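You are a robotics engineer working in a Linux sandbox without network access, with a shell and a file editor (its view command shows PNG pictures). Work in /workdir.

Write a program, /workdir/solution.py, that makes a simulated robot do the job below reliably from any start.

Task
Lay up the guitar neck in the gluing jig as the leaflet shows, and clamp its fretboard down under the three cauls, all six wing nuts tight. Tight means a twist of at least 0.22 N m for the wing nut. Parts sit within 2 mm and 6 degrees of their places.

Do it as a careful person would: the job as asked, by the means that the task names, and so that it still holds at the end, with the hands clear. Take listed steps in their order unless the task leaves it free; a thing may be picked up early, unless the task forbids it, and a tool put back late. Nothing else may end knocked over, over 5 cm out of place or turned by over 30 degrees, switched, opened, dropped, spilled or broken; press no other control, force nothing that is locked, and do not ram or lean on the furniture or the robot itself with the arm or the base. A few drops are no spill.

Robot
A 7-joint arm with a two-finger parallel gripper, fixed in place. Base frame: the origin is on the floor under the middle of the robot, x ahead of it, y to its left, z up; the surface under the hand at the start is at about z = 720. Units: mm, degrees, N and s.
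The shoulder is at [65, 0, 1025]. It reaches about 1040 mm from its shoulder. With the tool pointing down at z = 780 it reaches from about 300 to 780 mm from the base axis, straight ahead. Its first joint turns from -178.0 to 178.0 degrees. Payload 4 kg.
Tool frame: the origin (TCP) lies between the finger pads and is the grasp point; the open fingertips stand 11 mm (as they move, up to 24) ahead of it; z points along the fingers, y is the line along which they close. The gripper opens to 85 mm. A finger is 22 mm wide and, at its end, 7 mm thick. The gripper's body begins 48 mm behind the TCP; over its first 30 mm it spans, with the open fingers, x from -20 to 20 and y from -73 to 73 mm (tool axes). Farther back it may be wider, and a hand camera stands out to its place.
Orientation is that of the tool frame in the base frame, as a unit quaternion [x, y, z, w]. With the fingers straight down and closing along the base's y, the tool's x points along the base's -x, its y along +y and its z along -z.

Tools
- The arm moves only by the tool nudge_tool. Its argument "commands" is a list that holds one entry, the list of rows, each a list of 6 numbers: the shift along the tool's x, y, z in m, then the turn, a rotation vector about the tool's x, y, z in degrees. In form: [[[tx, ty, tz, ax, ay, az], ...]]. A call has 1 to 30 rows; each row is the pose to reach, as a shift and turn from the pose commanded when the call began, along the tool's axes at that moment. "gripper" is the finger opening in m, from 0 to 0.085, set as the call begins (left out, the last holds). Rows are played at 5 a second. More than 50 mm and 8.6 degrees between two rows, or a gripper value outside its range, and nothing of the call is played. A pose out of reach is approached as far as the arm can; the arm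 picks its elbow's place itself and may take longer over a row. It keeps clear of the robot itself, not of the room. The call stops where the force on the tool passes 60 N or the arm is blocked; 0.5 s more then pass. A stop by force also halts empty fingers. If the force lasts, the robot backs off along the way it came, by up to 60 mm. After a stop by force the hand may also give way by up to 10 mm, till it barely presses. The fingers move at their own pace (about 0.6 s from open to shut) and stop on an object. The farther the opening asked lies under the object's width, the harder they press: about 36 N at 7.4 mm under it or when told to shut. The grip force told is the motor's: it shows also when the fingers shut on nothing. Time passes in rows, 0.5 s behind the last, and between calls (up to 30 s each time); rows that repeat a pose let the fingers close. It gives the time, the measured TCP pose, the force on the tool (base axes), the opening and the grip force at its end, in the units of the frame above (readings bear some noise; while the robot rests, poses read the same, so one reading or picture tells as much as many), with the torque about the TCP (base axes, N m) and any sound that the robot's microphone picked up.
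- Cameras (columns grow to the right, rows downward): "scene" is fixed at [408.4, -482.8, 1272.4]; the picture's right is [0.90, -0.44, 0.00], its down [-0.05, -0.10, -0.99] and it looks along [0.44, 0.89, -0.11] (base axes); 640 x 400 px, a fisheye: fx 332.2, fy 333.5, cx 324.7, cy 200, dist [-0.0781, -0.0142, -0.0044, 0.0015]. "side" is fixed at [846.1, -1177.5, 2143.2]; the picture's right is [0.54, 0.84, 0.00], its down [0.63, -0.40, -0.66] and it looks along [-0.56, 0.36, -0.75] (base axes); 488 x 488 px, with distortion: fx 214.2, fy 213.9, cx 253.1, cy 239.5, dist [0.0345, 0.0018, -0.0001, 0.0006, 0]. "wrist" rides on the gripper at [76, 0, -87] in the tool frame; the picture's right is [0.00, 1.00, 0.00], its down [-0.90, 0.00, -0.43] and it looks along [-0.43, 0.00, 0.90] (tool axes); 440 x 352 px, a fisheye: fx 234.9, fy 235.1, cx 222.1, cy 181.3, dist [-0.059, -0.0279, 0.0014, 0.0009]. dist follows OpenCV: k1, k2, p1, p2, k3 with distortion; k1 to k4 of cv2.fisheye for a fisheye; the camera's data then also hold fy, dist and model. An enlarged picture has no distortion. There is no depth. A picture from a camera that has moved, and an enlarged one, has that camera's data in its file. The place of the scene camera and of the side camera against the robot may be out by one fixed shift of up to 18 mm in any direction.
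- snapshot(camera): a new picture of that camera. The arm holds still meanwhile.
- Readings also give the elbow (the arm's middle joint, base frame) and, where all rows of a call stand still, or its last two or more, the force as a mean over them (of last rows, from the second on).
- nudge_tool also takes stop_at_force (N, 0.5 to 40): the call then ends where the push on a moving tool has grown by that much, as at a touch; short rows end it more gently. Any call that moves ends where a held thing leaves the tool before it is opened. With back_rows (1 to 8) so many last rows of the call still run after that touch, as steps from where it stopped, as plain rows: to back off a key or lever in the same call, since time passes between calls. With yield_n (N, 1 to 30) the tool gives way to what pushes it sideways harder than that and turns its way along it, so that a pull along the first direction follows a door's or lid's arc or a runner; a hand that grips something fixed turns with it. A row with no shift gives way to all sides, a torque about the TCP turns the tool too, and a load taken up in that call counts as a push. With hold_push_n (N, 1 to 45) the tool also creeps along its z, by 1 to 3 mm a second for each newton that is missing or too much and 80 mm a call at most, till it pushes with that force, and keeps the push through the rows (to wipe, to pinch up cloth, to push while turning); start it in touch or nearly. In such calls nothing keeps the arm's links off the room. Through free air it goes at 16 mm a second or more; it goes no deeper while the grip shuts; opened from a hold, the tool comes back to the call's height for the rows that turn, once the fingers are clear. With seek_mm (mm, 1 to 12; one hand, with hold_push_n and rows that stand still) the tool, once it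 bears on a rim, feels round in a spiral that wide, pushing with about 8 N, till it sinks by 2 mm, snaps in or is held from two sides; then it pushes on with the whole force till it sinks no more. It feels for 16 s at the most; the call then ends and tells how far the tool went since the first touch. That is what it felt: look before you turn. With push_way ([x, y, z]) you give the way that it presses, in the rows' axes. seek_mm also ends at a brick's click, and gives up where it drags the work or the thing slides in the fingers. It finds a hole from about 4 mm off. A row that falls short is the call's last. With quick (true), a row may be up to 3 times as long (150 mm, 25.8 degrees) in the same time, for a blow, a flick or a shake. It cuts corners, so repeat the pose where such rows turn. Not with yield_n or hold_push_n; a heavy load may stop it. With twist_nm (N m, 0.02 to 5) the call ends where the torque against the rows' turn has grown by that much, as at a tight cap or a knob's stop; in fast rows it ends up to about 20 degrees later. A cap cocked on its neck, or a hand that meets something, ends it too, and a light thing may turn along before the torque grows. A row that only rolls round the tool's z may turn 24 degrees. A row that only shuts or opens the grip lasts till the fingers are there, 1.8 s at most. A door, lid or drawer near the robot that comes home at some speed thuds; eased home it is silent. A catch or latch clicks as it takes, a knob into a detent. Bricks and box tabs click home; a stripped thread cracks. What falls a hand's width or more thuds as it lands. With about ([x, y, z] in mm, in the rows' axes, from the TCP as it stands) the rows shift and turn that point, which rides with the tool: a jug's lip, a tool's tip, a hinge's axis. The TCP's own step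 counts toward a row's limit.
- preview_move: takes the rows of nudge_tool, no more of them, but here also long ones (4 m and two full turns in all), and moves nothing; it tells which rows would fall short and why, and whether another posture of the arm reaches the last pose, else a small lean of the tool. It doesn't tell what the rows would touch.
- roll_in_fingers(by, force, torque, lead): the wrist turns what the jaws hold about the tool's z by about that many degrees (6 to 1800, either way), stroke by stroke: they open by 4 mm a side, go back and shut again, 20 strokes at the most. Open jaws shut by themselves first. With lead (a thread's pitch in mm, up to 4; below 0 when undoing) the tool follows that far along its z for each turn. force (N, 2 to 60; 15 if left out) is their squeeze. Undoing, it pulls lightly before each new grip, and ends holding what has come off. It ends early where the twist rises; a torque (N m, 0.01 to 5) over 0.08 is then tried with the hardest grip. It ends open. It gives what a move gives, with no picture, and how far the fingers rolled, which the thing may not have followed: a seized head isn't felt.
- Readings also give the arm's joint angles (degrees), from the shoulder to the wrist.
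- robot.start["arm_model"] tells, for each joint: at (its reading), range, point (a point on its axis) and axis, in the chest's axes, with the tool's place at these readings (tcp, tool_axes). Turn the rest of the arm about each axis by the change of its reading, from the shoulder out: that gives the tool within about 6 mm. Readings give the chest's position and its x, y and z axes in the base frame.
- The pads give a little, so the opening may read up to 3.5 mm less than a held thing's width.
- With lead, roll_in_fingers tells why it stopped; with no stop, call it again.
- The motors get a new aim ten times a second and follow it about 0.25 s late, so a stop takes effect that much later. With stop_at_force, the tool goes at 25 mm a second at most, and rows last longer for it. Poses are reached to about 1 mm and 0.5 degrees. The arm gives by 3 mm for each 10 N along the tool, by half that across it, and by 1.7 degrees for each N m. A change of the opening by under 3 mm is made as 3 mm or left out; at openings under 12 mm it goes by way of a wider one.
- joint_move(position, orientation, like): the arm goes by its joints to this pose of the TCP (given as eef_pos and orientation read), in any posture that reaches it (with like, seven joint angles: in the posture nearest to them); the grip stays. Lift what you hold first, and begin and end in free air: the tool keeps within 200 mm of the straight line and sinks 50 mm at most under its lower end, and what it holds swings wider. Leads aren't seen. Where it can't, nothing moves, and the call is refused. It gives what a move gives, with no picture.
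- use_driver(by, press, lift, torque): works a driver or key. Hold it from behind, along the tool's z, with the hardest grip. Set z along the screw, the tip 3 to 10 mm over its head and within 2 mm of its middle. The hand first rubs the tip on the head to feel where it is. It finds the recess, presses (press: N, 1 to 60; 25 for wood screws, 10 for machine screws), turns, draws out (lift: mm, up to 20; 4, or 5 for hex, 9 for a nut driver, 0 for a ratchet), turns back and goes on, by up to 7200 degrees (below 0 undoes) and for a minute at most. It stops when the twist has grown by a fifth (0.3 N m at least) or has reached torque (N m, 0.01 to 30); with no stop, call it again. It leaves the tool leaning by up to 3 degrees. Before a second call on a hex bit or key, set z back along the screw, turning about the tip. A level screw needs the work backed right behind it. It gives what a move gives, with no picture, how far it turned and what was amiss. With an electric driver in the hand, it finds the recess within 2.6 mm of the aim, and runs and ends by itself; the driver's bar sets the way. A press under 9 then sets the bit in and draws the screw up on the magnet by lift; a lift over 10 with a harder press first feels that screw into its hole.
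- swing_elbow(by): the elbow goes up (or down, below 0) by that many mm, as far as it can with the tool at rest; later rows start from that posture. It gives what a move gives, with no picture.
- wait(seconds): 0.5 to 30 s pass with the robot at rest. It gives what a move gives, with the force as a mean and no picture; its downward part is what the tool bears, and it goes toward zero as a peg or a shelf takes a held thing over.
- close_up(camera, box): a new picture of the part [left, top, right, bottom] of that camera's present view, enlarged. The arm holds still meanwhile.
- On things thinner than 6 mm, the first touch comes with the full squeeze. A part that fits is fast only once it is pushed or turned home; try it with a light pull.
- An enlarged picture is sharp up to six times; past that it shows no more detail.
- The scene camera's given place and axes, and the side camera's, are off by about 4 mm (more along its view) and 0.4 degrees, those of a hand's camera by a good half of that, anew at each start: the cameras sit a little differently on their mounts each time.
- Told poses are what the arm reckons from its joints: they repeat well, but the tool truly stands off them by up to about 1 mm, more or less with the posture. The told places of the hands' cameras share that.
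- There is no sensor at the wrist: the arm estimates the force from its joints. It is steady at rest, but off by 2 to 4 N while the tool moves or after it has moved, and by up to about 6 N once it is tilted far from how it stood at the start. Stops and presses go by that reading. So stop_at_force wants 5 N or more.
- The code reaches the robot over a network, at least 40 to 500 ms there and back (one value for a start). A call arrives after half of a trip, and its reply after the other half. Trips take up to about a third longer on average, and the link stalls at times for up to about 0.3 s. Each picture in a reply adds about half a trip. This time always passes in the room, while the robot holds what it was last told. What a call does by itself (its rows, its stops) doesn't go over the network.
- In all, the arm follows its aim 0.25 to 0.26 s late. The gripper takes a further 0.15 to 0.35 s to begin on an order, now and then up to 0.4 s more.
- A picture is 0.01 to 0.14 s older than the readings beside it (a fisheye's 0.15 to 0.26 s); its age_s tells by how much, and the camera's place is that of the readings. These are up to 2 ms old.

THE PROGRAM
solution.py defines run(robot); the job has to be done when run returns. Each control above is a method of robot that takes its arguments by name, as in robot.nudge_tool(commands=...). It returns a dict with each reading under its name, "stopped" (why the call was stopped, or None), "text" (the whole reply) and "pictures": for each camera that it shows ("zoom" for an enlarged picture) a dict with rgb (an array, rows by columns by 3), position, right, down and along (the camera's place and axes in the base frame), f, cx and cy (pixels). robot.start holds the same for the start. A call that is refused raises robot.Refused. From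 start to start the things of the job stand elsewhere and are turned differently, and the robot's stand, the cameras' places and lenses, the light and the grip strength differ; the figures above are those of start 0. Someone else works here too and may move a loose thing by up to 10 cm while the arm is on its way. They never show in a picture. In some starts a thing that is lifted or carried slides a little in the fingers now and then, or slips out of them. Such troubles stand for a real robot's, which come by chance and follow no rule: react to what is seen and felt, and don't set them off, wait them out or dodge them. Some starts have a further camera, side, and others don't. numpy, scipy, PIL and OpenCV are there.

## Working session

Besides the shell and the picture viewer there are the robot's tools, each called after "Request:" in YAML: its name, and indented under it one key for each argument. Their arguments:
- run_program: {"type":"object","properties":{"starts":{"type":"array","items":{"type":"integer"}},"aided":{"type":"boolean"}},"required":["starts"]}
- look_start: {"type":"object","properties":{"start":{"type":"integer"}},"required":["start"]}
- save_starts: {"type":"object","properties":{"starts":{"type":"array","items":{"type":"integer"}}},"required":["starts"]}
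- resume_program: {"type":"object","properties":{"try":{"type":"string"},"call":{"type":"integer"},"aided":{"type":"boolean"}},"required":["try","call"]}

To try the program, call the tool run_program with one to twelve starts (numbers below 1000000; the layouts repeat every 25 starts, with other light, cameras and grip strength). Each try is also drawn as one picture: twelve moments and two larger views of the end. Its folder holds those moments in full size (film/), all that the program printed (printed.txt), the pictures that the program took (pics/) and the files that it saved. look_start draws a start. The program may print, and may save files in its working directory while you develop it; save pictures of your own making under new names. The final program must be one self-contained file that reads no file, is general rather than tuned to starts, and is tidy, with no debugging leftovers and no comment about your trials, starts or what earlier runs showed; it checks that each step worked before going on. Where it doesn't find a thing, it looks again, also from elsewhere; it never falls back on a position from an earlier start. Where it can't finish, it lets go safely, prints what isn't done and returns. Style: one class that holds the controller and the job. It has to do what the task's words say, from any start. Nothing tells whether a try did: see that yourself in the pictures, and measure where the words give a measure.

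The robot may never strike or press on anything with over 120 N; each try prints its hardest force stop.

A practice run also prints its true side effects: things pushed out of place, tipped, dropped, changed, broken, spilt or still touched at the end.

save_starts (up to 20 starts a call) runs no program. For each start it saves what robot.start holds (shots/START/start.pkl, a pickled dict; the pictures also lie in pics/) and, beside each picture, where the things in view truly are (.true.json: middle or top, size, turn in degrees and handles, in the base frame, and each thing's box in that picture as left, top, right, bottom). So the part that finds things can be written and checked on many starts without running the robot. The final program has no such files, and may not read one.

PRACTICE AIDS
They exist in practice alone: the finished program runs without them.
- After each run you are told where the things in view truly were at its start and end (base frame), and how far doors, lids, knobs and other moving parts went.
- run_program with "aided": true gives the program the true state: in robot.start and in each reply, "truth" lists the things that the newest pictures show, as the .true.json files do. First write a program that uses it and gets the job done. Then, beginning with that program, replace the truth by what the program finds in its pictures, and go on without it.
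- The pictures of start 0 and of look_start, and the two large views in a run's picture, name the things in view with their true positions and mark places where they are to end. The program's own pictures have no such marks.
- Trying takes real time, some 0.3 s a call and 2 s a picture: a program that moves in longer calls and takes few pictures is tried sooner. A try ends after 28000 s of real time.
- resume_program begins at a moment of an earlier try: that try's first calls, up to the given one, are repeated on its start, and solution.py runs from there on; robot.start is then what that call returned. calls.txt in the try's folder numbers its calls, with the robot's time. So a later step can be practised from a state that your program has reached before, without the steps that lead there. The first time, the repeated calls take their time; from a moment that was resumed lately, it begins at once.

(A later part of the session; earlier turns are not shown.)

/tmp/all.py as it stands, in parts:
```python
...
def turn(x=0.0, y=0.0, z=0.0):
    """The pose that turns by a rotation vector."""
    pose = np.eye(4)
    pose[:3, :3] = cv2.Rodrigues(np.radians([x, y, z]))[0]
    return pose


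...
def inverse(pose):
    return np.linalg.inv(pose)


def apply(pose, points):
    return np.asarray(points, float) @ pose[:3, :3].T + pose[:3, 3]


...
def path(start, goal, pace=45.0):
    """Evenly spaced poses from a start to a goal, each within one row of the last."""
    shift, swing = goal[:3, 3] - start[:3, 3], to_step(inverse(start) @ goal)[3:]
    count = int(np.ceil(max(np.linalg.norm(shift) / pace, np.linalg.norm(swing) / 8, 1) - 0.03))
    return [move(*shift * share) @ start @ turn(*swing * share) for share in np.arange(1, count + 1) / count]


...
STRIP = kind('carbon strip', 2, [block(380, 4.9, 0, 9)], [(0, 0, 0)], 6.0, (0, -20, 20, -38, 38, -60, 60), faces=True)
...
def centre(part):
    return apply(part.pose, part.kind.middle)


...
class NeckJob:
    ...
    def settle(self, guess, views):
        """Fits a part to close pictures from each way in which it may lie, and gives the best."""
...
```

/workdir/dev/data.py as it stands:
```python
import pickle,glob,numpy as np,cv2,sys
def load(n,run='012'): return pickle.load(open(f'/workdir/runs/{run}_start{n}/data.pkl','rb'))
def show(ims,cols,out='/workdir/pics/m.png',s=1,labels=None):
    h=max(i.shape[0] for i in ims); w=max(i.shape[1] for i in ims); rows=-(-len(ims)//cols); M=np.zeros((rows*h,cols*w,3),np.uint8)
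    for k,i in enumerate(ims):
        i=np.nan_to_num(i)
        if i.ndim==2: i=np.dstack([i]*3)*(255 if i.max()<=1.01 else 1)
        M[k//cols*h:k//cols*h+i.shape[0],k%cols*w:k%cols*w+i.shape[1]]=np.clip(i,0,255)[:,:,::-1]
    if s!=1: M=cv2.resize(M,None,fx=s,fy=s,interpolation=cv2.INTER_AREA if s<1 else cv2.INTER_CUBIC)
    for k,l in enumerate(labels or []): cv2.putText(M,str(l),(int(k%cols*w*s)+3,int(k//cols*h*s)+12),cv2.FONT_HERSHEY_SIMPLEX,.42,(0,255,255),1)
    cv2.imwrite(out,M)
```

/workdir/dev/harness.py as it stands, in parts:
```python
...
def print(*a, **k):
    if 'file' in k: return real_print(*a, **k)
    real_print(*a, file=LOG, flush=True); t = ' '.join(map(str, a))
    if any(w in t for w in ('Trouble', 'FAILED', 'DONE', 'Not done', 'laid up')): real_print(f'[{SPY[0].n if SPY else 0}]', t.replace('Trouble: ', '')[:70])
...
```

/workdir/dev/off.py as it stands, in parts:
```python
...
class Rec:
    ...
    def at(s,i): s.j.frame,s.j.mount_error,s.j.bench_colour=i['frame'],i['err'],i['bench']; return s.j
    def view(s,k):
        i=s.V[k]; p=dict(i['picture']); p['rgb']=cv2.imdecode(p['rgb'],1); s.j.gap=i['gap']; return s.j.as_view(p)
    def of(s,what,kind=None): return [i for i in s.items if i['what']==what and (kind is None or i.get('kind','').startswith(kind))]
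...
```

```bash
cd /workdir/runs; ls | awk -F_ '{print $1}' | uniq -c | tr '\n' ' '; echo; grep -H "slipped" 0*/log.txt | sed 's/log.txt:Trouble: the//' | cut -c1-80; echo; grep -H "INHAND" 02[67]*/log.txt 036*/log.txt | grep -v "wing nut" | cut -c1-100 | head -40
```

```text
      1 002       1 003       1 004       1 005       1 006       1 007       1 008       2 009       1 010       1 011      12 012       1 013       2 014       3 015       1 016       1 017       1 018       1 019       1 020       1 021       1 022       1 023       4 024       1 025      12 026      12 027       1 031       1 032       1 033       1 034       1 035      12 036       1 037       1 038 
024_start0/log.txt:Trying again: the wing nut slipped out of the fingers.
024_start0/log.txt:Trying again: the wing nut slipped out of the fingers.
024_start0/log.txt:Trying again: the wing nut slipped out of the fingers.
024_start7/log.txt:Trying again: the wing nut slipped out of the fingers.
024_start8/log.txt:Trying again: the bone nut slipped out of the fingers.
024_start8/log.txt:Trying again: the wing nut slipped out of the fingers.
024_start8/log.txt:Trying again: the wing nut slipped out of the fingers.
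026_start0/ carbon strip slipped out of the fingers.
026_start0/ caul slipped out of the fingers.
026_start0/ wing nut slipped out of the fingers.
026_start1/ wing nut slipped out of the fingers.
026_start2/ carbon strip slipped out of the fingers.
026_start2/ wing nut slipped out of the fingers.
026_start2/ wing nut slipped out of the fingers.
026_start2/ wing nut slipped out of the fingers.
026_start2/ wing nut slipped out of the fingers.
026_start3/ truss rod slipped out of the fingers.
026_start4/ wing nut slipped out of the fingers.
026_start8/ truss rod slipped out of the fingers.
026_start9/ truss rod slipped out of the fingers.
027_start30/ carbon strip slipped out of the fingers.
027_start30/ caul slipped out of the fingers.
027_start30/ wing nut slipped out of the fingers.
027_start30/ wing nut slipped out of the fingers.
027_start30/ wing nut slipped out of the fingers.
027_start33/ carbon strip slipped out of the fingers.
027_start35/ caul slipped out of the fingers.
027_start35/ wing nut slipped out of the fingers.
036_start51/ wing nut slipped out of the fingers.
036_start52/ carbon strip slipped out of the fingers.
036_start58/ wing nut slipped out of the fingers.

026_start1/log.txt:  [102] INHAND carbon strip [-0.4 -0.  -0.9] tilt 6
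026_start1/log.txt:  [146] INHAND fretboard [-0.3 -1.   2.7] tilt 0
026_start1/log.txt:  [208] INHAND caul [-1.1  0.1  2.9] tilt 0
026_start10/log.txt:  [97] INHAND carbon strip [1.5 0.1 4.6] tilt 0
026_start11/log.txt:  [54] INHAND truss rod [ 1.6 -0.4  4.2] tilt 0
026_start2/log.txt:  [124] INHAND carbon strip [ 0.6 -0.5  1. ] tilt 4
026_start4/log.txt:  [102] INHAND carbon strip [-1.9  0.8 -0.4] tilt -3
026_start4/log.txt:  [128] INHAND fretboard [ 1.8  0.2 -2.3] tilt 1
026_start5/log.txt:  [53] INHAND truss rod [0.1 0.2 7. ] tilt 0
026_start7/log.txt:  [80] INHAND truss rod [0.  0.1 5.2] tilt 0
026_start7/log.txt:  [102] INHAND carbon strip [1.  0.2 3.2] tilt 1
027_start25/log.txt:  [60] INHAND truss rod [-1.3 -0.1  2.9] tilt -1
027_start25/log.txt:  [95] INHAND carbon strip [-0.5 -0.3  2.4] tilt -1
027_start26/log.txt:  [188] INHAND caul [ -0.2 -61.4  -0.3] tilt 0
027_start26/log.txt:  [366] INHAND caul [0.2 1.1 2.5] tilt 7
027_start26/log.txt:  [676] INHAND caul [0.2 1.  3. ] tilt 9
027_start26/log.txt:  [871] INHAND caul [-0.5 -0.5  7. ] tilt 0
027_start26/log.txt:  [1057] INHAND caul [-0.7  0.7  3.1] tilt 8
027_start26/log.txt:  [1251] INHAND caul [-0.1  0.4  3.4] tilt 7
027_start26/log.txt:  [1434] INHAND caul [-0.2 -0.2  6.5] tilt 0
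027_start30/log.txt:  [364] INHAND caul [-0.3  0.2 -7.7] tilt 1
027_start32/log.txt:  [195] INHAND caul [ 0.  -0.6  5.7] tilt 2
027_start33/log.txt:  [278] INHAND carbon strip [ 0.7 -0.4 -2.5] tilt -1
027_start33/log.txt:  [327] INHAND bone nut [ 0.6 -1.6 -4. ] tilt 0
027_start35/log.txt:  [410] INHAND bone nut [0.4 0.5 2.8] tilt 0
027_start35/log.txt:  [427] INHAND bone nut [-0.4  0.2  0.7] tilt 180
027_start35/log.txt:  [443] INHAND bone nut [0.8 0.4 0.5] tilt 179
027_start35/log.txt:  [467] INHAND caul [ 0.4 -0.   3.2] tilt 1
036_start58/log.txt:  [211] INHAND bone nut [ 0.7 -2.1 -3.3] tilt 0
```

```bash
cd /workdir/dev; cat t29.py t37.py; grep -v "^$" ../runs/036_start52/log.txt | head -50; ls ../runs/036_start52/*.pkl
```

```text
from off import *
R=Rec(sys.argv[1]); a,b=map(int,sys.argv[2:4]); ims=[]
for i in R.of('view'):
    if a<=i['call']<=b:
        v=R.view(i['id']); im=cv2.resize(v.picture['rgb'],(360,360),interpolation=cv2.INTER_AREA); cv2.putText(im,str(i['call']),(5,25),0,0.8,(255,0,0),2); ims.append(im)
ims=ims[:10]
while len(ims)>5 and len(ims)%5: ims.append(ims[0]*0)
cv2.imwrite('/tmp/a.png',np.vstack([np.hstack(ims[k:k+5]) for k in range(0,len(ims),5)])[...,::-1])
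from off import *
R=Rec(sys.argv[1]); calls=list(map(int,sys.argv[2:])); ims=[]
for i in R.of('view'):
    if i['call'] in calls:
        v=R.view(i['id']); im=cv2.resize(v.picture['rgb'],(300,300),interpolation=cv2.INTER_AREA); cv2.putText(im,str(i['call']),(5,25),0,0.8,(255,0,0),2); ims.append(im)
while len(ims)>5 and len(ims)%5: ims.append(ims[0]*0)
cv2.imwrite('/tmp/a.png',np.vstack([np.hstack(ims[k:k+5]) for k in range(0,len(ims),5)])[...,::-1])
== measure_up call 27 t=61.0
  [51] settle truss rod at [ -66.  -164.1   13.2] tilt 0 share 0.91 score 0.83
   along 4 1.2
   short 0.02 bite 5.2 pitch 0.6
   feel [40.2 40.1]
== lay_bar call 70 t=168.7
  [78] settle carbon strip at [-74.9 -96.   12.2] tilt 0 share 0.91 score 0.60
Trouble: the carbon strip slipped out of the fingers.
  [110] settle carbon strip at [-74.9 -97.5  10.8] tilt 0 share 0.73 score 0.35
  [134] settle carbon strip at [-70.8 -97.1   9.2] tilt 0 share 0.73 score 0.35
  [142] settle carbon strip at [ -75.1 -130.1   12.8] tilt 0 share 0.89 score 0.62
   along 4 0.3
   short 0.56 bite 5.7 pitch 1.0
   feel [39.8 39.9]
== lay_bar call 160 t=369.3
  [168] settle carbon strip at [-74.7 -97.1   9.5] tilt 0 share 0.71 score 0.36
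  [192] settle carbon strip at [-74.5 -97.1   9.4] tilt 0 share 0.68 score 0.36
  [200] settle carbon strip at [   0.  -291.8   -4.5] tilt 0 share 0.66 score 0.04
  [224] settle carbon strip at [-74.9 -97.5  11.8] tilt 0 share 0.69 score 0.36
  [232] settle carbon strip at [  38.7 -291.6   -4.4] tilt 0 share 0.65 score 0.05
  [256] settle carbon strip at [-70.8 -96.9   9.7] tilt 0 share 0.69 score 0.36
  [264] settle carbon strip at [ 103.4 -293.1   -3.9] tilt 0 share 0.40 score 0.19
  [272] settle carbon strip at [ 205.9 -238.9   12.5] tilt 1 share 0.09 score 0.04
Trouble: no carbon strip was found.
  [296] settle carbon strip at [-74.6 -97.2   9.7] tilt 0 share 0.68 score 0.36
  [320] settle carbon strip at [-74.6 -97.    9.5] tilt 0 share 0.70 score 0.35
  [328] settle carbon strip at [   6.  -291.9   -4.8] tilt 0 share 0.65 score 0.04
  [352] settle carbon strip at [-71.1 -97.1   9.5] tilt 0 share 0.70 score 0.36
  [360] settle carbon strip at [  34.5 -291.8   -4.3] tilt 0 share 0.64 score 0.05
  [384] settle carbon strip at [-74.6 -97.    9.7] tilt 0 share 0.70 score 0.35
  [392] settle carbon strip at [ 103.1 -293.    -4.1] tilt 0 share 0.43 score 0.18
  [400] settle carbon strip at [ 232.4 -253.1   14.7] tilt 0 share 0.06 score 0.04
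Trouble: no carbon strip was found.
  [424] settle carbon strip at [-70.7 -97.    8.9] tilt 0 share 0.72 score 0.37
  [448] settle carbon strip at [-70.9 -96.9   9. ] tilt 0 share 0.76 score 0.36
  [456] settle carbon strip at [   4.4 -291.8   -4.5] tilt 0 share 0.65 score 0.05
  [480] settle carbon strip at [-74.9 -97.2  10.4] tilt 0 share 0.70 score 0.36
  [488] settle carbon strip at [  33.4 -291.7   -4.1] tilt 0 share 0.65 score 0.05
  [512] settle carbon strip at [-70.9 -96.9   9.3] tilt 0 share 0.79 score 0.35
  [520] settle carbon strip at [ 101.3 -292.7   -3.1] tilt 0 share 0.41 score 0.18
  [528] settle carbon strip at [ 232.  -252.6   17.1] tilt 1 share 0.06 score 0.03
Trouble: no carbon strip was found.
  [552] settle carbon strip at [-74.6 -97.1   9.2] tilt 0 share 0.70 score 0.35
  [576] settle carbon strip at [-74.9 -97.2   9.1] tilt 0 share 0.74 score 0.35
  [584] settle carbon strip at [   3.5 -291.8   -4.3] tilt 0 share 0.67 score 0.05
  [608] settle carbon strip at [-75.  -97.2  11.5] tilt 0 share 0.68 score 0.36
  [616] settle carbon strip at [  34.9 -292.1   -4.9] tilt 0 share 0.64 score 0.06
  [640] settle carbon strip at [-74.6 -97.    9.7] tilt 0 share 0.75 score 0.35
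  [648] settle carbon strip at [ 103.  -292.8   -2.9] tilt 0 share 0.40 score 0.18
  [656] settle carbon strip at [ 208.7 -240.8   21.3] tilt 0 share 0.06 score 0.03
../runs/036_start52/rec.pkl
../runs/036_start52/state1168.pkl
../runs/036_start52/state1169.pkl
../runs/036_start52/state160.pkl
../runs/036_start52/state27.pkl
../runs/036_start52/state70.pkl
```

```bash
cd /workdir/dev; cat > /tmp/t.py <<'EOF'
import sys; sys.path.insert(0,'/workdir/dev')
from off import *
R=Rec('036_start52'); ims=[]
for i in R.of('view'):
    if i['call'] in (72,74,76,78,162,164,166,168):
        v=R.view(i['id']); im=v.picture['rgb']; ims.append(cv2.resize(im,(450,450),interpolation=cv2.INTER_AREA))
        if i['call']==168: print([t for t in i['truth'] if 'strip' in t['name']])
cv2.imwrite('/tmp/a.png',np.vstack([np.hstack(ims[:4]),np.hstack(ims[4:])])[...,::-1])
EOF
python3 /tmp/t.py
```

```text
[{'name': 'carbon strip', 'centre': [467.0, 459.0, 755.0], 'size': [380.0, 5.0, 9.0], 'yaw': -45.0, 'tilt': 0, 'foot_top_z': [750.0, 759.0]}, {'name': 'carbon strip', 'centre': [329.0, 439.0, 734.0], 'size': [380.0, 5.0, 9.0], 'yaw': -45.0, 'tilt': 63, 'foot_top_z': [730.0, 738.0]}]
```

View /tmp/a.png

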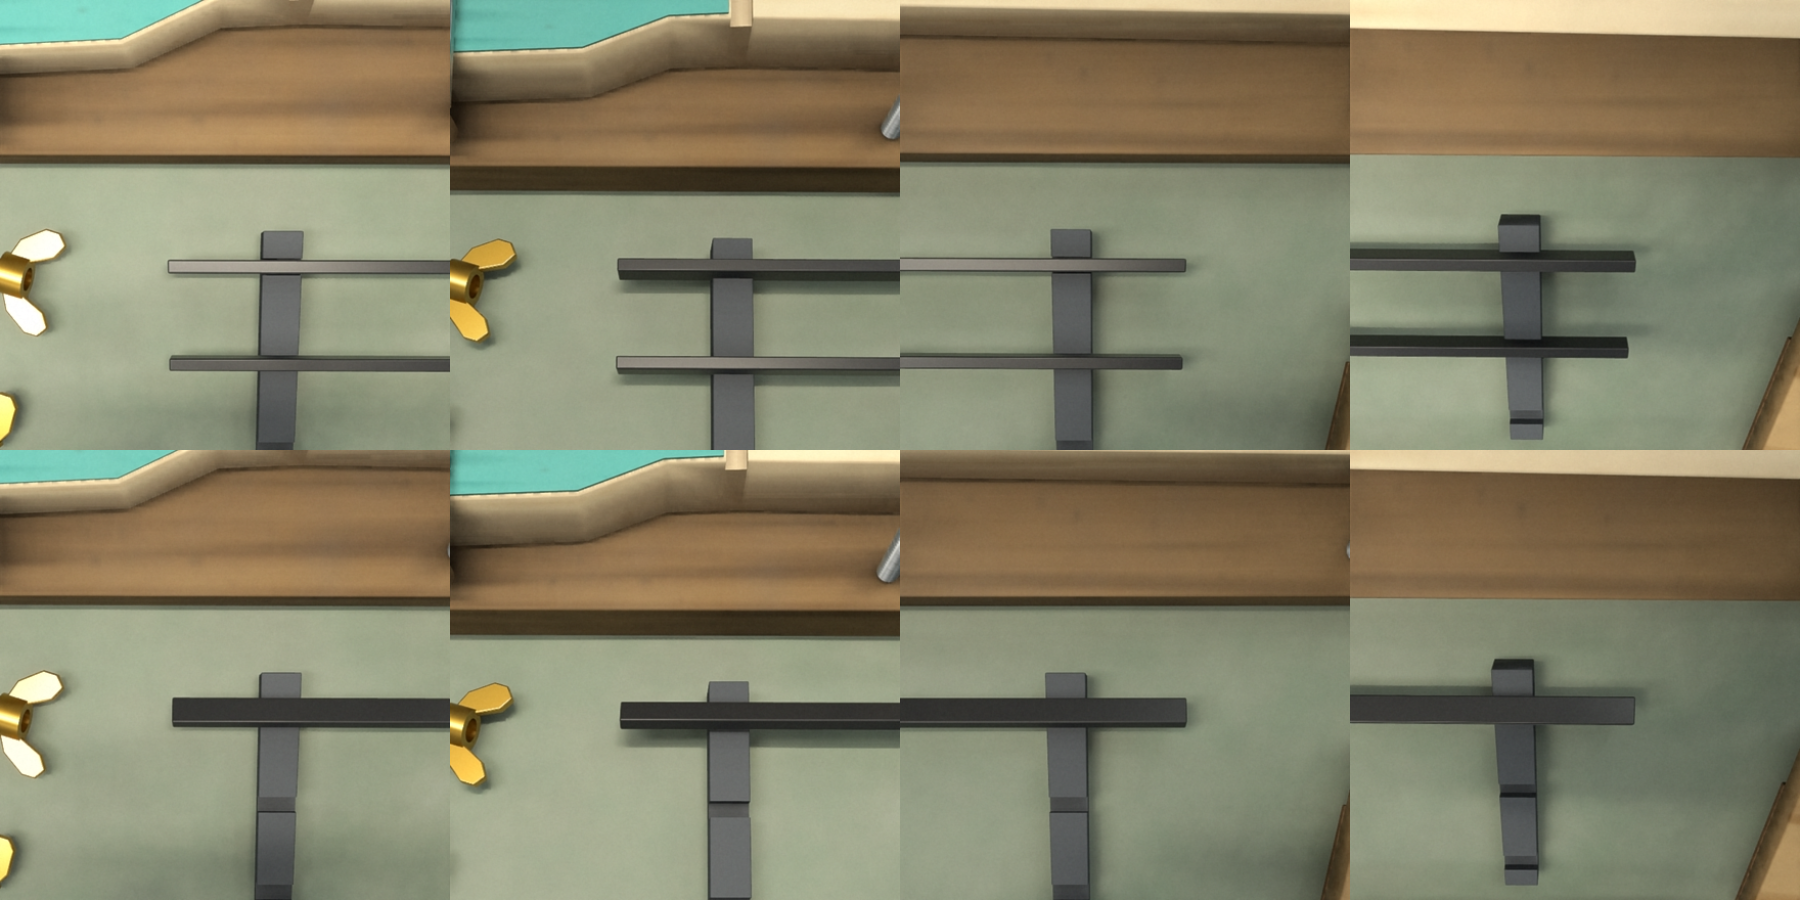

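```bash
cd /workdir/dev; cat > t42.py <<'EOF'
from off import *
from multiprocessing import Pool
def one(run):
    R=Rec(run); out=[]
    S=R.of('settle','carbon')[:5]
    for s in S:
        j=R.at(s); V=[R.view(k) for k in s['views']]
        T=[t for t in R.V[s['views'][-1]]['truth'] if 'strip' in t['name']]
        c=apply(s['result'],STRIP.middle)
        t=min(T,key=lambda t:np.linalg.norm(apply(inverse(j.frame),t['centre'])-c)) if T else None
        res=[]
        for rest in (0,90):
            STRIP.rests=[turn(rest)]
            p=j.settle(SimpleNamespace(kind=STRIP,pose=s['pose']),V); res.append(f'{p.share:.2f} {p.score:.2f} z{centre(p)[2]:.0f} = {p.share+p.score:.2f}')
        out.append(f"{run} {s['call']} {c.round()} tilt {t and t['tilt']} d {t and np.linalg.norm(apply(inverse(j.frame),t['centre'])-c).round()} | "+' | '.join(res))
    return out
runs=[r.split('/')[-1] for r in sorted(glob.glob('/workdir/runs/036_start*')+glob.glob('/workdir/runs/027_start3[03]')+glob.glob('/workdir/runs/026_start[02]'))]
cv2.setNumThreads(1)
with Pool(4) as P:
    for o in P.map(one,runs): print('\n'.join(o))
EOF
nproc; time python3 t42.py
```

```text
2
026_start0 70 [-75. -96.  11.] tilt 0 d 3.0 | 0.92 0.61 z11 = 1.53 | 0.84 0.36 z-3 = 1.20
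026_start0 97 [-75. -96.  10.] tilt 0 d 3.0 | 0.90 0.61 z11 = 1.51 | 0.71 0.31 z-4 = 1.02
026_start0 119 [ -75. -130.   12.] tilt 0 d 2.0 | 0.92 0.64 z12 = 1.56 | 0.76 0.34 z-4 = 1.10
026_start2 68 [-76. -96.  12.] tilt 0 d 3.0 | 0.89 0.52 z12 = 1.41 | 0.71 0.25 z-5 = 0.96
026_start2 90 [ -75. -130.   10.] tilt 0 d 4.0 | 0.88 0.57 z10 = 1.45 | 0.78 0.32 z-4 = 1.09
026_start2 117 [ -75. -128.   11.] tilt 19 d 3.0 | 0.89 0.60 z11 = 1.49 | 0.74 0.31 z-10 = 1.06
027_start30 77 [-75. -96.  11.] tilt 0 d 3.0 | 0.89 0.59 z11 = 1.48 | 0.78 0.33 z13 = 1.11
027_start30 108 [-76. -96.  21.] tilt 0 d 8.0 | 0.88 0.58 z15 = 1.46 | 0.54 0.26 z16 = 0.80
027_start30 138 [-76. -96.  21.] tilt 0 d 8.0 | 0.88 0.58 z15 = 1.46 | 0.51 0.27 z15 = 0.78
027_start30 168 [-75. -96.  16.] tilt 0 d 3.0 | 0.88 0.58 z15 = 1.46 | 0.67 0.32 z16 = 0.99
027_start30 194 [ -76. -130.   18.] tilt 0 d 5.0 | 0.89 0.63 z12 = 1.51 | 0.63 0.30 z13 = 0.92
027_start33 79 [-75. -96.  20.] tilt 0 d 6.0 | 0.89 0.58 z12 = 1.47 | 0.61 0.28 z13 = 0.88
027_start33 109 [-75. -96.  16.] tilt 0 d 2.0 | 0.89 0.61 z11 = 1.50 | 0.64 0.28 z12 = 0.92
027_start33 135 [ -75. -130.   13.] tilt 0 d 2.0 | 0.92 0.64 z12 = 1.55 | 0.61 0.30 z14 = 0.91
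027_start33 170 [ -75. -118.   22.] tilt 1 d 6.0 | 0.88 0.62 z14 = 1.50 | 0.56 0.29 z15 = 0.85
027_start33 204 [ -75. -118.   22.] tilt 1 d 7.0 | 0.88 0.62 z15 = 1.50 | 0.52 0.30 z16 = 0.82
036_start50 78 [-76. -96.  10.] tilt 0 d 4.0 | 0.87 0.66 z10 = 1.53 | 0.63 0.31 z12 = 0.94
036_start50 105 [ -75. -130.   12.] tilt 0 d 2.0 | 0.90 0.69 z12 = 1.59 | 0.64 0.34 z13 = 0.98
036_start51 77 [-75. -96.  15.] tilt 0 d 2.0 | 0.89 0.53 z15 = 1.42 | 0.44 0.23 z14 = 0.68
036_start51 104 [ -75. -130.   11.] tilt 0 d 2.0 | 0.88 0.59 z11 = 1.46 | 0.57 0.30 z12 = 0.87
036_start52 78 [-75. -96.  12.] tilt 0 d 2.0 | 0.91 0.60 z12 = 1.51 | 0.57 0.29 z14 = 0.86
036_start52 110 [-75. -97.  11.] tilt 63 d 4.0 | 0.73 0.35 z11 = 1.08 | 0.77 0.71 z13 = 1.48
036_start52 134 [-71. -97.   9.] tilt 63 d 6.0 | 0.73 0.35 z9 = 1.07 | 0.78 0.72 z11 = 1.50
036_start52 142 [ -75. -130.   13.] tilt 0 d 1.0 | 0.89 0.62 z13 = 1.51 | 0.53 0.30 z15 = 0.82
036_start52 168 [-75. -97.  10.] tilt 63 d 6.0 | 0.71 0.36 z10 = 1.07 | 0.77 0.71 z13 = 1.48
036_start53 77 [-75. -96.  12.] tilt 0 d 1.0 | 0.87 0.63 z12 = 1.50 | 0.69 0.31 z14 = 0.99
036_start53 103 [ -75. -130.   13.] tilt 0 d 0.0 | 0.88 0.67 z13 = 1.55 | 0.65 0.31 z15 = 0.96
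036_start54 79 [-75. -96.  12.] tilt 0 d 1.0 | 0.91 0.67 z12 = 1.58 | 0.59 0.30 z14 = 0.88
036_start54 105 [ -75. -130.   13.] tilt 0 d 1.0 | 0.90 0.66 z13 = 1.57 | 0.71 0.35 z15 = 1.06
036_start55 81 [-75. -96.  10.] tilt 0 d 3.0 | 0.88 0.60 z10 = 1.48 | 0.71 0.32 z12 = 1.02
036_start55 107 [ -75. -130.   12.] tilt 0 d 2.0 | 0.88 0.62 z12 = 1.49 | 0.61 0.32 z13 = 0.93
036_start56 78 [-75. -96.  11.] tilt 0 d 2.0 | 0.88 0.62 z11 = 1.50 | 0.62 0.32 z13 = 0.94
036_start56 105 [ -75. -130.   12.] tilt 0 d 2.0 | 0.88 0.62 z12 = 1.51 | 0.61 0.34 z14 = 0.96
036_start57 79 [ -75. -130.   13.] tilt 0 d 1.0 | 0.88 0.68 z13 = 1.56 | 0.65 0.32 z15 = 0.97
036_start57 105 [  26. -276.    3.] tilt 0 d 3.0 | 0.87 0.72 z3 = 1.59 | 0.68 0.37 z6 = 1.04
036_start58 79 [-75. -96.  12.] tilt 0 d 1.0 | 0.88 0.64 z12 = 1.51 | 0.56 0.31 z14 = 0.87
036_start58 105 [ -75. -130.   12.] tilt 0 d 1.0 | 0.86 0.63 z12 = 1.48 | 0.55 0.30 z14 = 0.84
036_start59 77 [-75. -96.  13.] tilt 0 d 1.0 | 0.88 0.60 z13 = 1.48 | 0.61 0.29 z15 = 0.90
036_start59 103 [ -74. -130.   13.] tilt 0 d 2.0 | 0.89 0.64 z13 = 1.53 | 0.55 0.29 z15 = 0.84
036_start60 76 [-75. -96.  12.] tilt 0 d 2.0 | 0.90 0.62 z12 = 1.52 | 0.57 0.28 z13 = 0.86
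036_start60 102 [ -75. -130.   12.] tilt 0 d 2.0 | 0.88 0.65 z12 = 1.53 | 0.63 0.33 z14 = 0.97
036_start61 76 [-75. -96.  11.] tilt 0 d 2.0 | 0.88 0.66 z11 = 1.54 | 0.57 0.30 z13 = 0.87
036_start61 102 [-342. -279.    4.] tilt 0 d 2.0 | 0.89 0.78 z4 = 1.67 | 0.71 0.44 z6 = 1.15
real	0m13.099s
user	0m23.259s
sys	0m1.389s
```

```bash
cd /workdir/dev; sed -e "s/'carbon'/'truss'/; s/'strip' in/'rod' in/; s/STRIP/ROD/g; s/027_start3\[03\]/027_start3[0-9]/; s/026_start\[02\]/026_start[389]/" t42.py > t43.py; python3 t43.py | cut -c1-120; cat > /tmp/t.py <<'EOF'
import sys; sys.path.insert(0,'/workdir/dev')
from off import *
R=Rec('036_start52'); ims=[]
for k in R.of('settle','truss')[0]['views']:
    v=R.view(k); im=v.picture['rgb']; ims.append(cv2.resize(im,(450,450),interpolation=cv2.INTER_AREA))
cv2.imwrite('/tmp/a.png',np.hstack(ims)[...,::-1])
EOF
python3 /tmp/t.py
```

```text
026_start3 49 [ -66. -164.   17.] tilt 0 d 11.0 | 0.91 0.83 z17 = 1.73 | 0.72 0.52 z14 = 1.24
026_start3 81 [ 7. -0. 38.] tilt 0 d 11.0 | 1.00 0.82 z38 = 1.82 | 0.87 0.51 z48 = 1.38
026_start3 101 [ 6. -0. 36.] tilt 0 d 10.0 | 1.00 0.83 z36 = 1.83 | 0.86 0.51 z46 = 1.37
026_start3 121 [ 7. -0. 40.] tilt 0 d 12.0 | 1.00 0.82 z40 = 1.82 | 0.76 0.44 z48 = 1.20
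026_start3 147 [ 7. -0. 33.] tilt 0 d 11.0 | 1.00 0.85 z33 = 1.85 | 0.96 0.56 z46 = 1.51
026_start8 47 [ -66. -164.   13.] tilt 0 d 10.0 | 0.90 0.82 z13 = 1.72 | 0.72 0.46 z19 = 1.18
026_start8 79 [ 7.  0. 36.] tilt 0 d 10.0 | 1.00 0.79 z36 = 1.79 | 0.76 0.41 z47 = 1.17
026_start8 99 [ 7.  0. 34.] tilt 0 d 10.0 | 1.00 0.79 z34 = 1.79 | 0.76 0.41 z46 = 1.17
026_start8 119 [ 7.  0. 34.] tilt 0 d 10.0 | 1.00 0.79 z34 = 1.79 | 0.77 0.41 z45 = 1.18
026_start8 140 [ 7.  0. 36.] tilt 0 d 10.0 | 1.00 0.79 z36 = 1.79 | 0.81 0.43 z47 = 1.25
026_start9 47 [ -65. -164.   14.] tilt 0 d 10.0 | 0.95 0.87 z14 = 1.82 | 0.79 0.58 z12 = 1.37
026_start9 79 [ 5. -0. 36.] tilt 0 d 10.0 | 1.00 0.85 z36 = 1.85 | 0.96 0.56 z47 = 1.52
026_start9 99 [ 5. -0. 38.] tilt 0 d 10.0 | 1.00 0.84 z38 = 1.84 | 0.86 0.52 z48 = 1.38
026_start9 119 [ 5. -0. 38.] tilt 0 d 10.0 | 1.00 0.84 z38 = 1.84 | 0.75 0.47 z48 = 1.23
026_start9 145 [ 5. -0. 40.] tilt 0 d 11.0 | 1.00 0.83 z40 = 1.83 | 0.87 0.52 z49 = 1.39
027_start30 51 [ -66. -164.   13.] tilt 0 d 8.0 | 0.80 0.82 z13 = 1.62 | 0.74 0.54 z11 = 1.27
027_start31 51 [ -66. -164.   15.] tilt 0 d 8.0 | 0.90 0.83 z15 = 1.74 | 0.79 0.57 z14 = 1.36
027_start32 51 [ -66. -164.   14.] tilt 0 d 10.0 | 0.89 0.83 z14 = 1.72 | 0.75 0.57 z14 = 1.32
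027_start33 53 [ -66. -164.   13.] tilt 0 d 8.0 | 0.84 0.85 z13 = 1.69 | 0.69 0.59 z14 = 1.28
027_start34 53 [ -66. -164.   15.] tilt 0 d 9.0 | 0.90 0.84 z15 = 1.75 | 0.71 0.56 z15 = 1.27
027_start35 50 [ -67. -164.   12.] tilt 0 d 8.0 | 0.90 0.81 z12 = 1.71 | 0.67 0.52 z12 = 1.19
027_start36 52 [ -66. -164.   15.] tilt 0 d 9.0 | 0.85 0.79 z15 = 1.64 | 0.71 0.52 z15 = 1.23
027_start36 96 [-1.  0. 40.] tilt 1 d 9.0 | 0.86 0.79 z40 = 1.65 | 0.75 0.47 z42 = 1.23
036_start50 51 [ -66. -164.   13.] tilt 0 d 10.0 | 0.92 0.86 z13 = 1.79 | 0.92 0.68 z14 = 1.60
036_start51 51 [ -66. -164.   12.] tilt 0 d 9.0 | 0.82 0.82 z12 = 1.64 | 0.65 0.55 z13 = 1.20
036_start52 51 [ -66. -164.   13.] tilt 0 d 9.0 | 0.91 0.83 z13 = 1.74 | 0.83 0.60 z13 = 1.43
036_start53 51 [ -66. -164.   13.] tilt 0 d 9.0 | 0.90 0.83 z13 = 1.73 | 0.65 0.58 z13 = 1.23
036_start54 53 [ -66. -164.   12.] tilt 0 d 9.0 | 0.93 0.84 z12 = 1.77 | 0.74 0.58 z13 = 1.32
036_start55 55 [ -66. -164.   13.] tilt 0 d 10.0 | 0.87 0.84 z13 = 1.70 | 0.85 0.64 z13 = 1.49
036_start56 51 [ -66. -164.   13.] tilt 0 d 9.0 | 0.91 0.85 z13 = 1.77 | 0.69 0.58 z13 = 1.27
036_start57 53 [ -66. -164.   12.] tilt 0 d 8.0 | 0.88 0.85 z12 = 1.73 | 0.78 0.62 z13 = 1.40
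036_start58 53 [ -66. -165.   12.] tilt 0 d 9.0 | 0.93 0.86 z12 = 1.79 | 0.80 0.60 z12 = 1.41
036_start59 51 [ -65. -164.   14.] tilt 0 d 10.0 | 0.85 0.82 z14 = 1.67 | 0.80 0.66 z15 = 1.47
036_start60 50 [ -66. -164.   14.] tilt 0 d 9.0 | 0.89 0.85 z14 = 1.74 | 0.87 0.64 z14 = 1.51
036_start61 50 [ -66. -164.   12.] tilt 0 d 10.0 | 0.94 0.86 z12 = 1.80 | 0.89 0.69 z13 = 1.58
```

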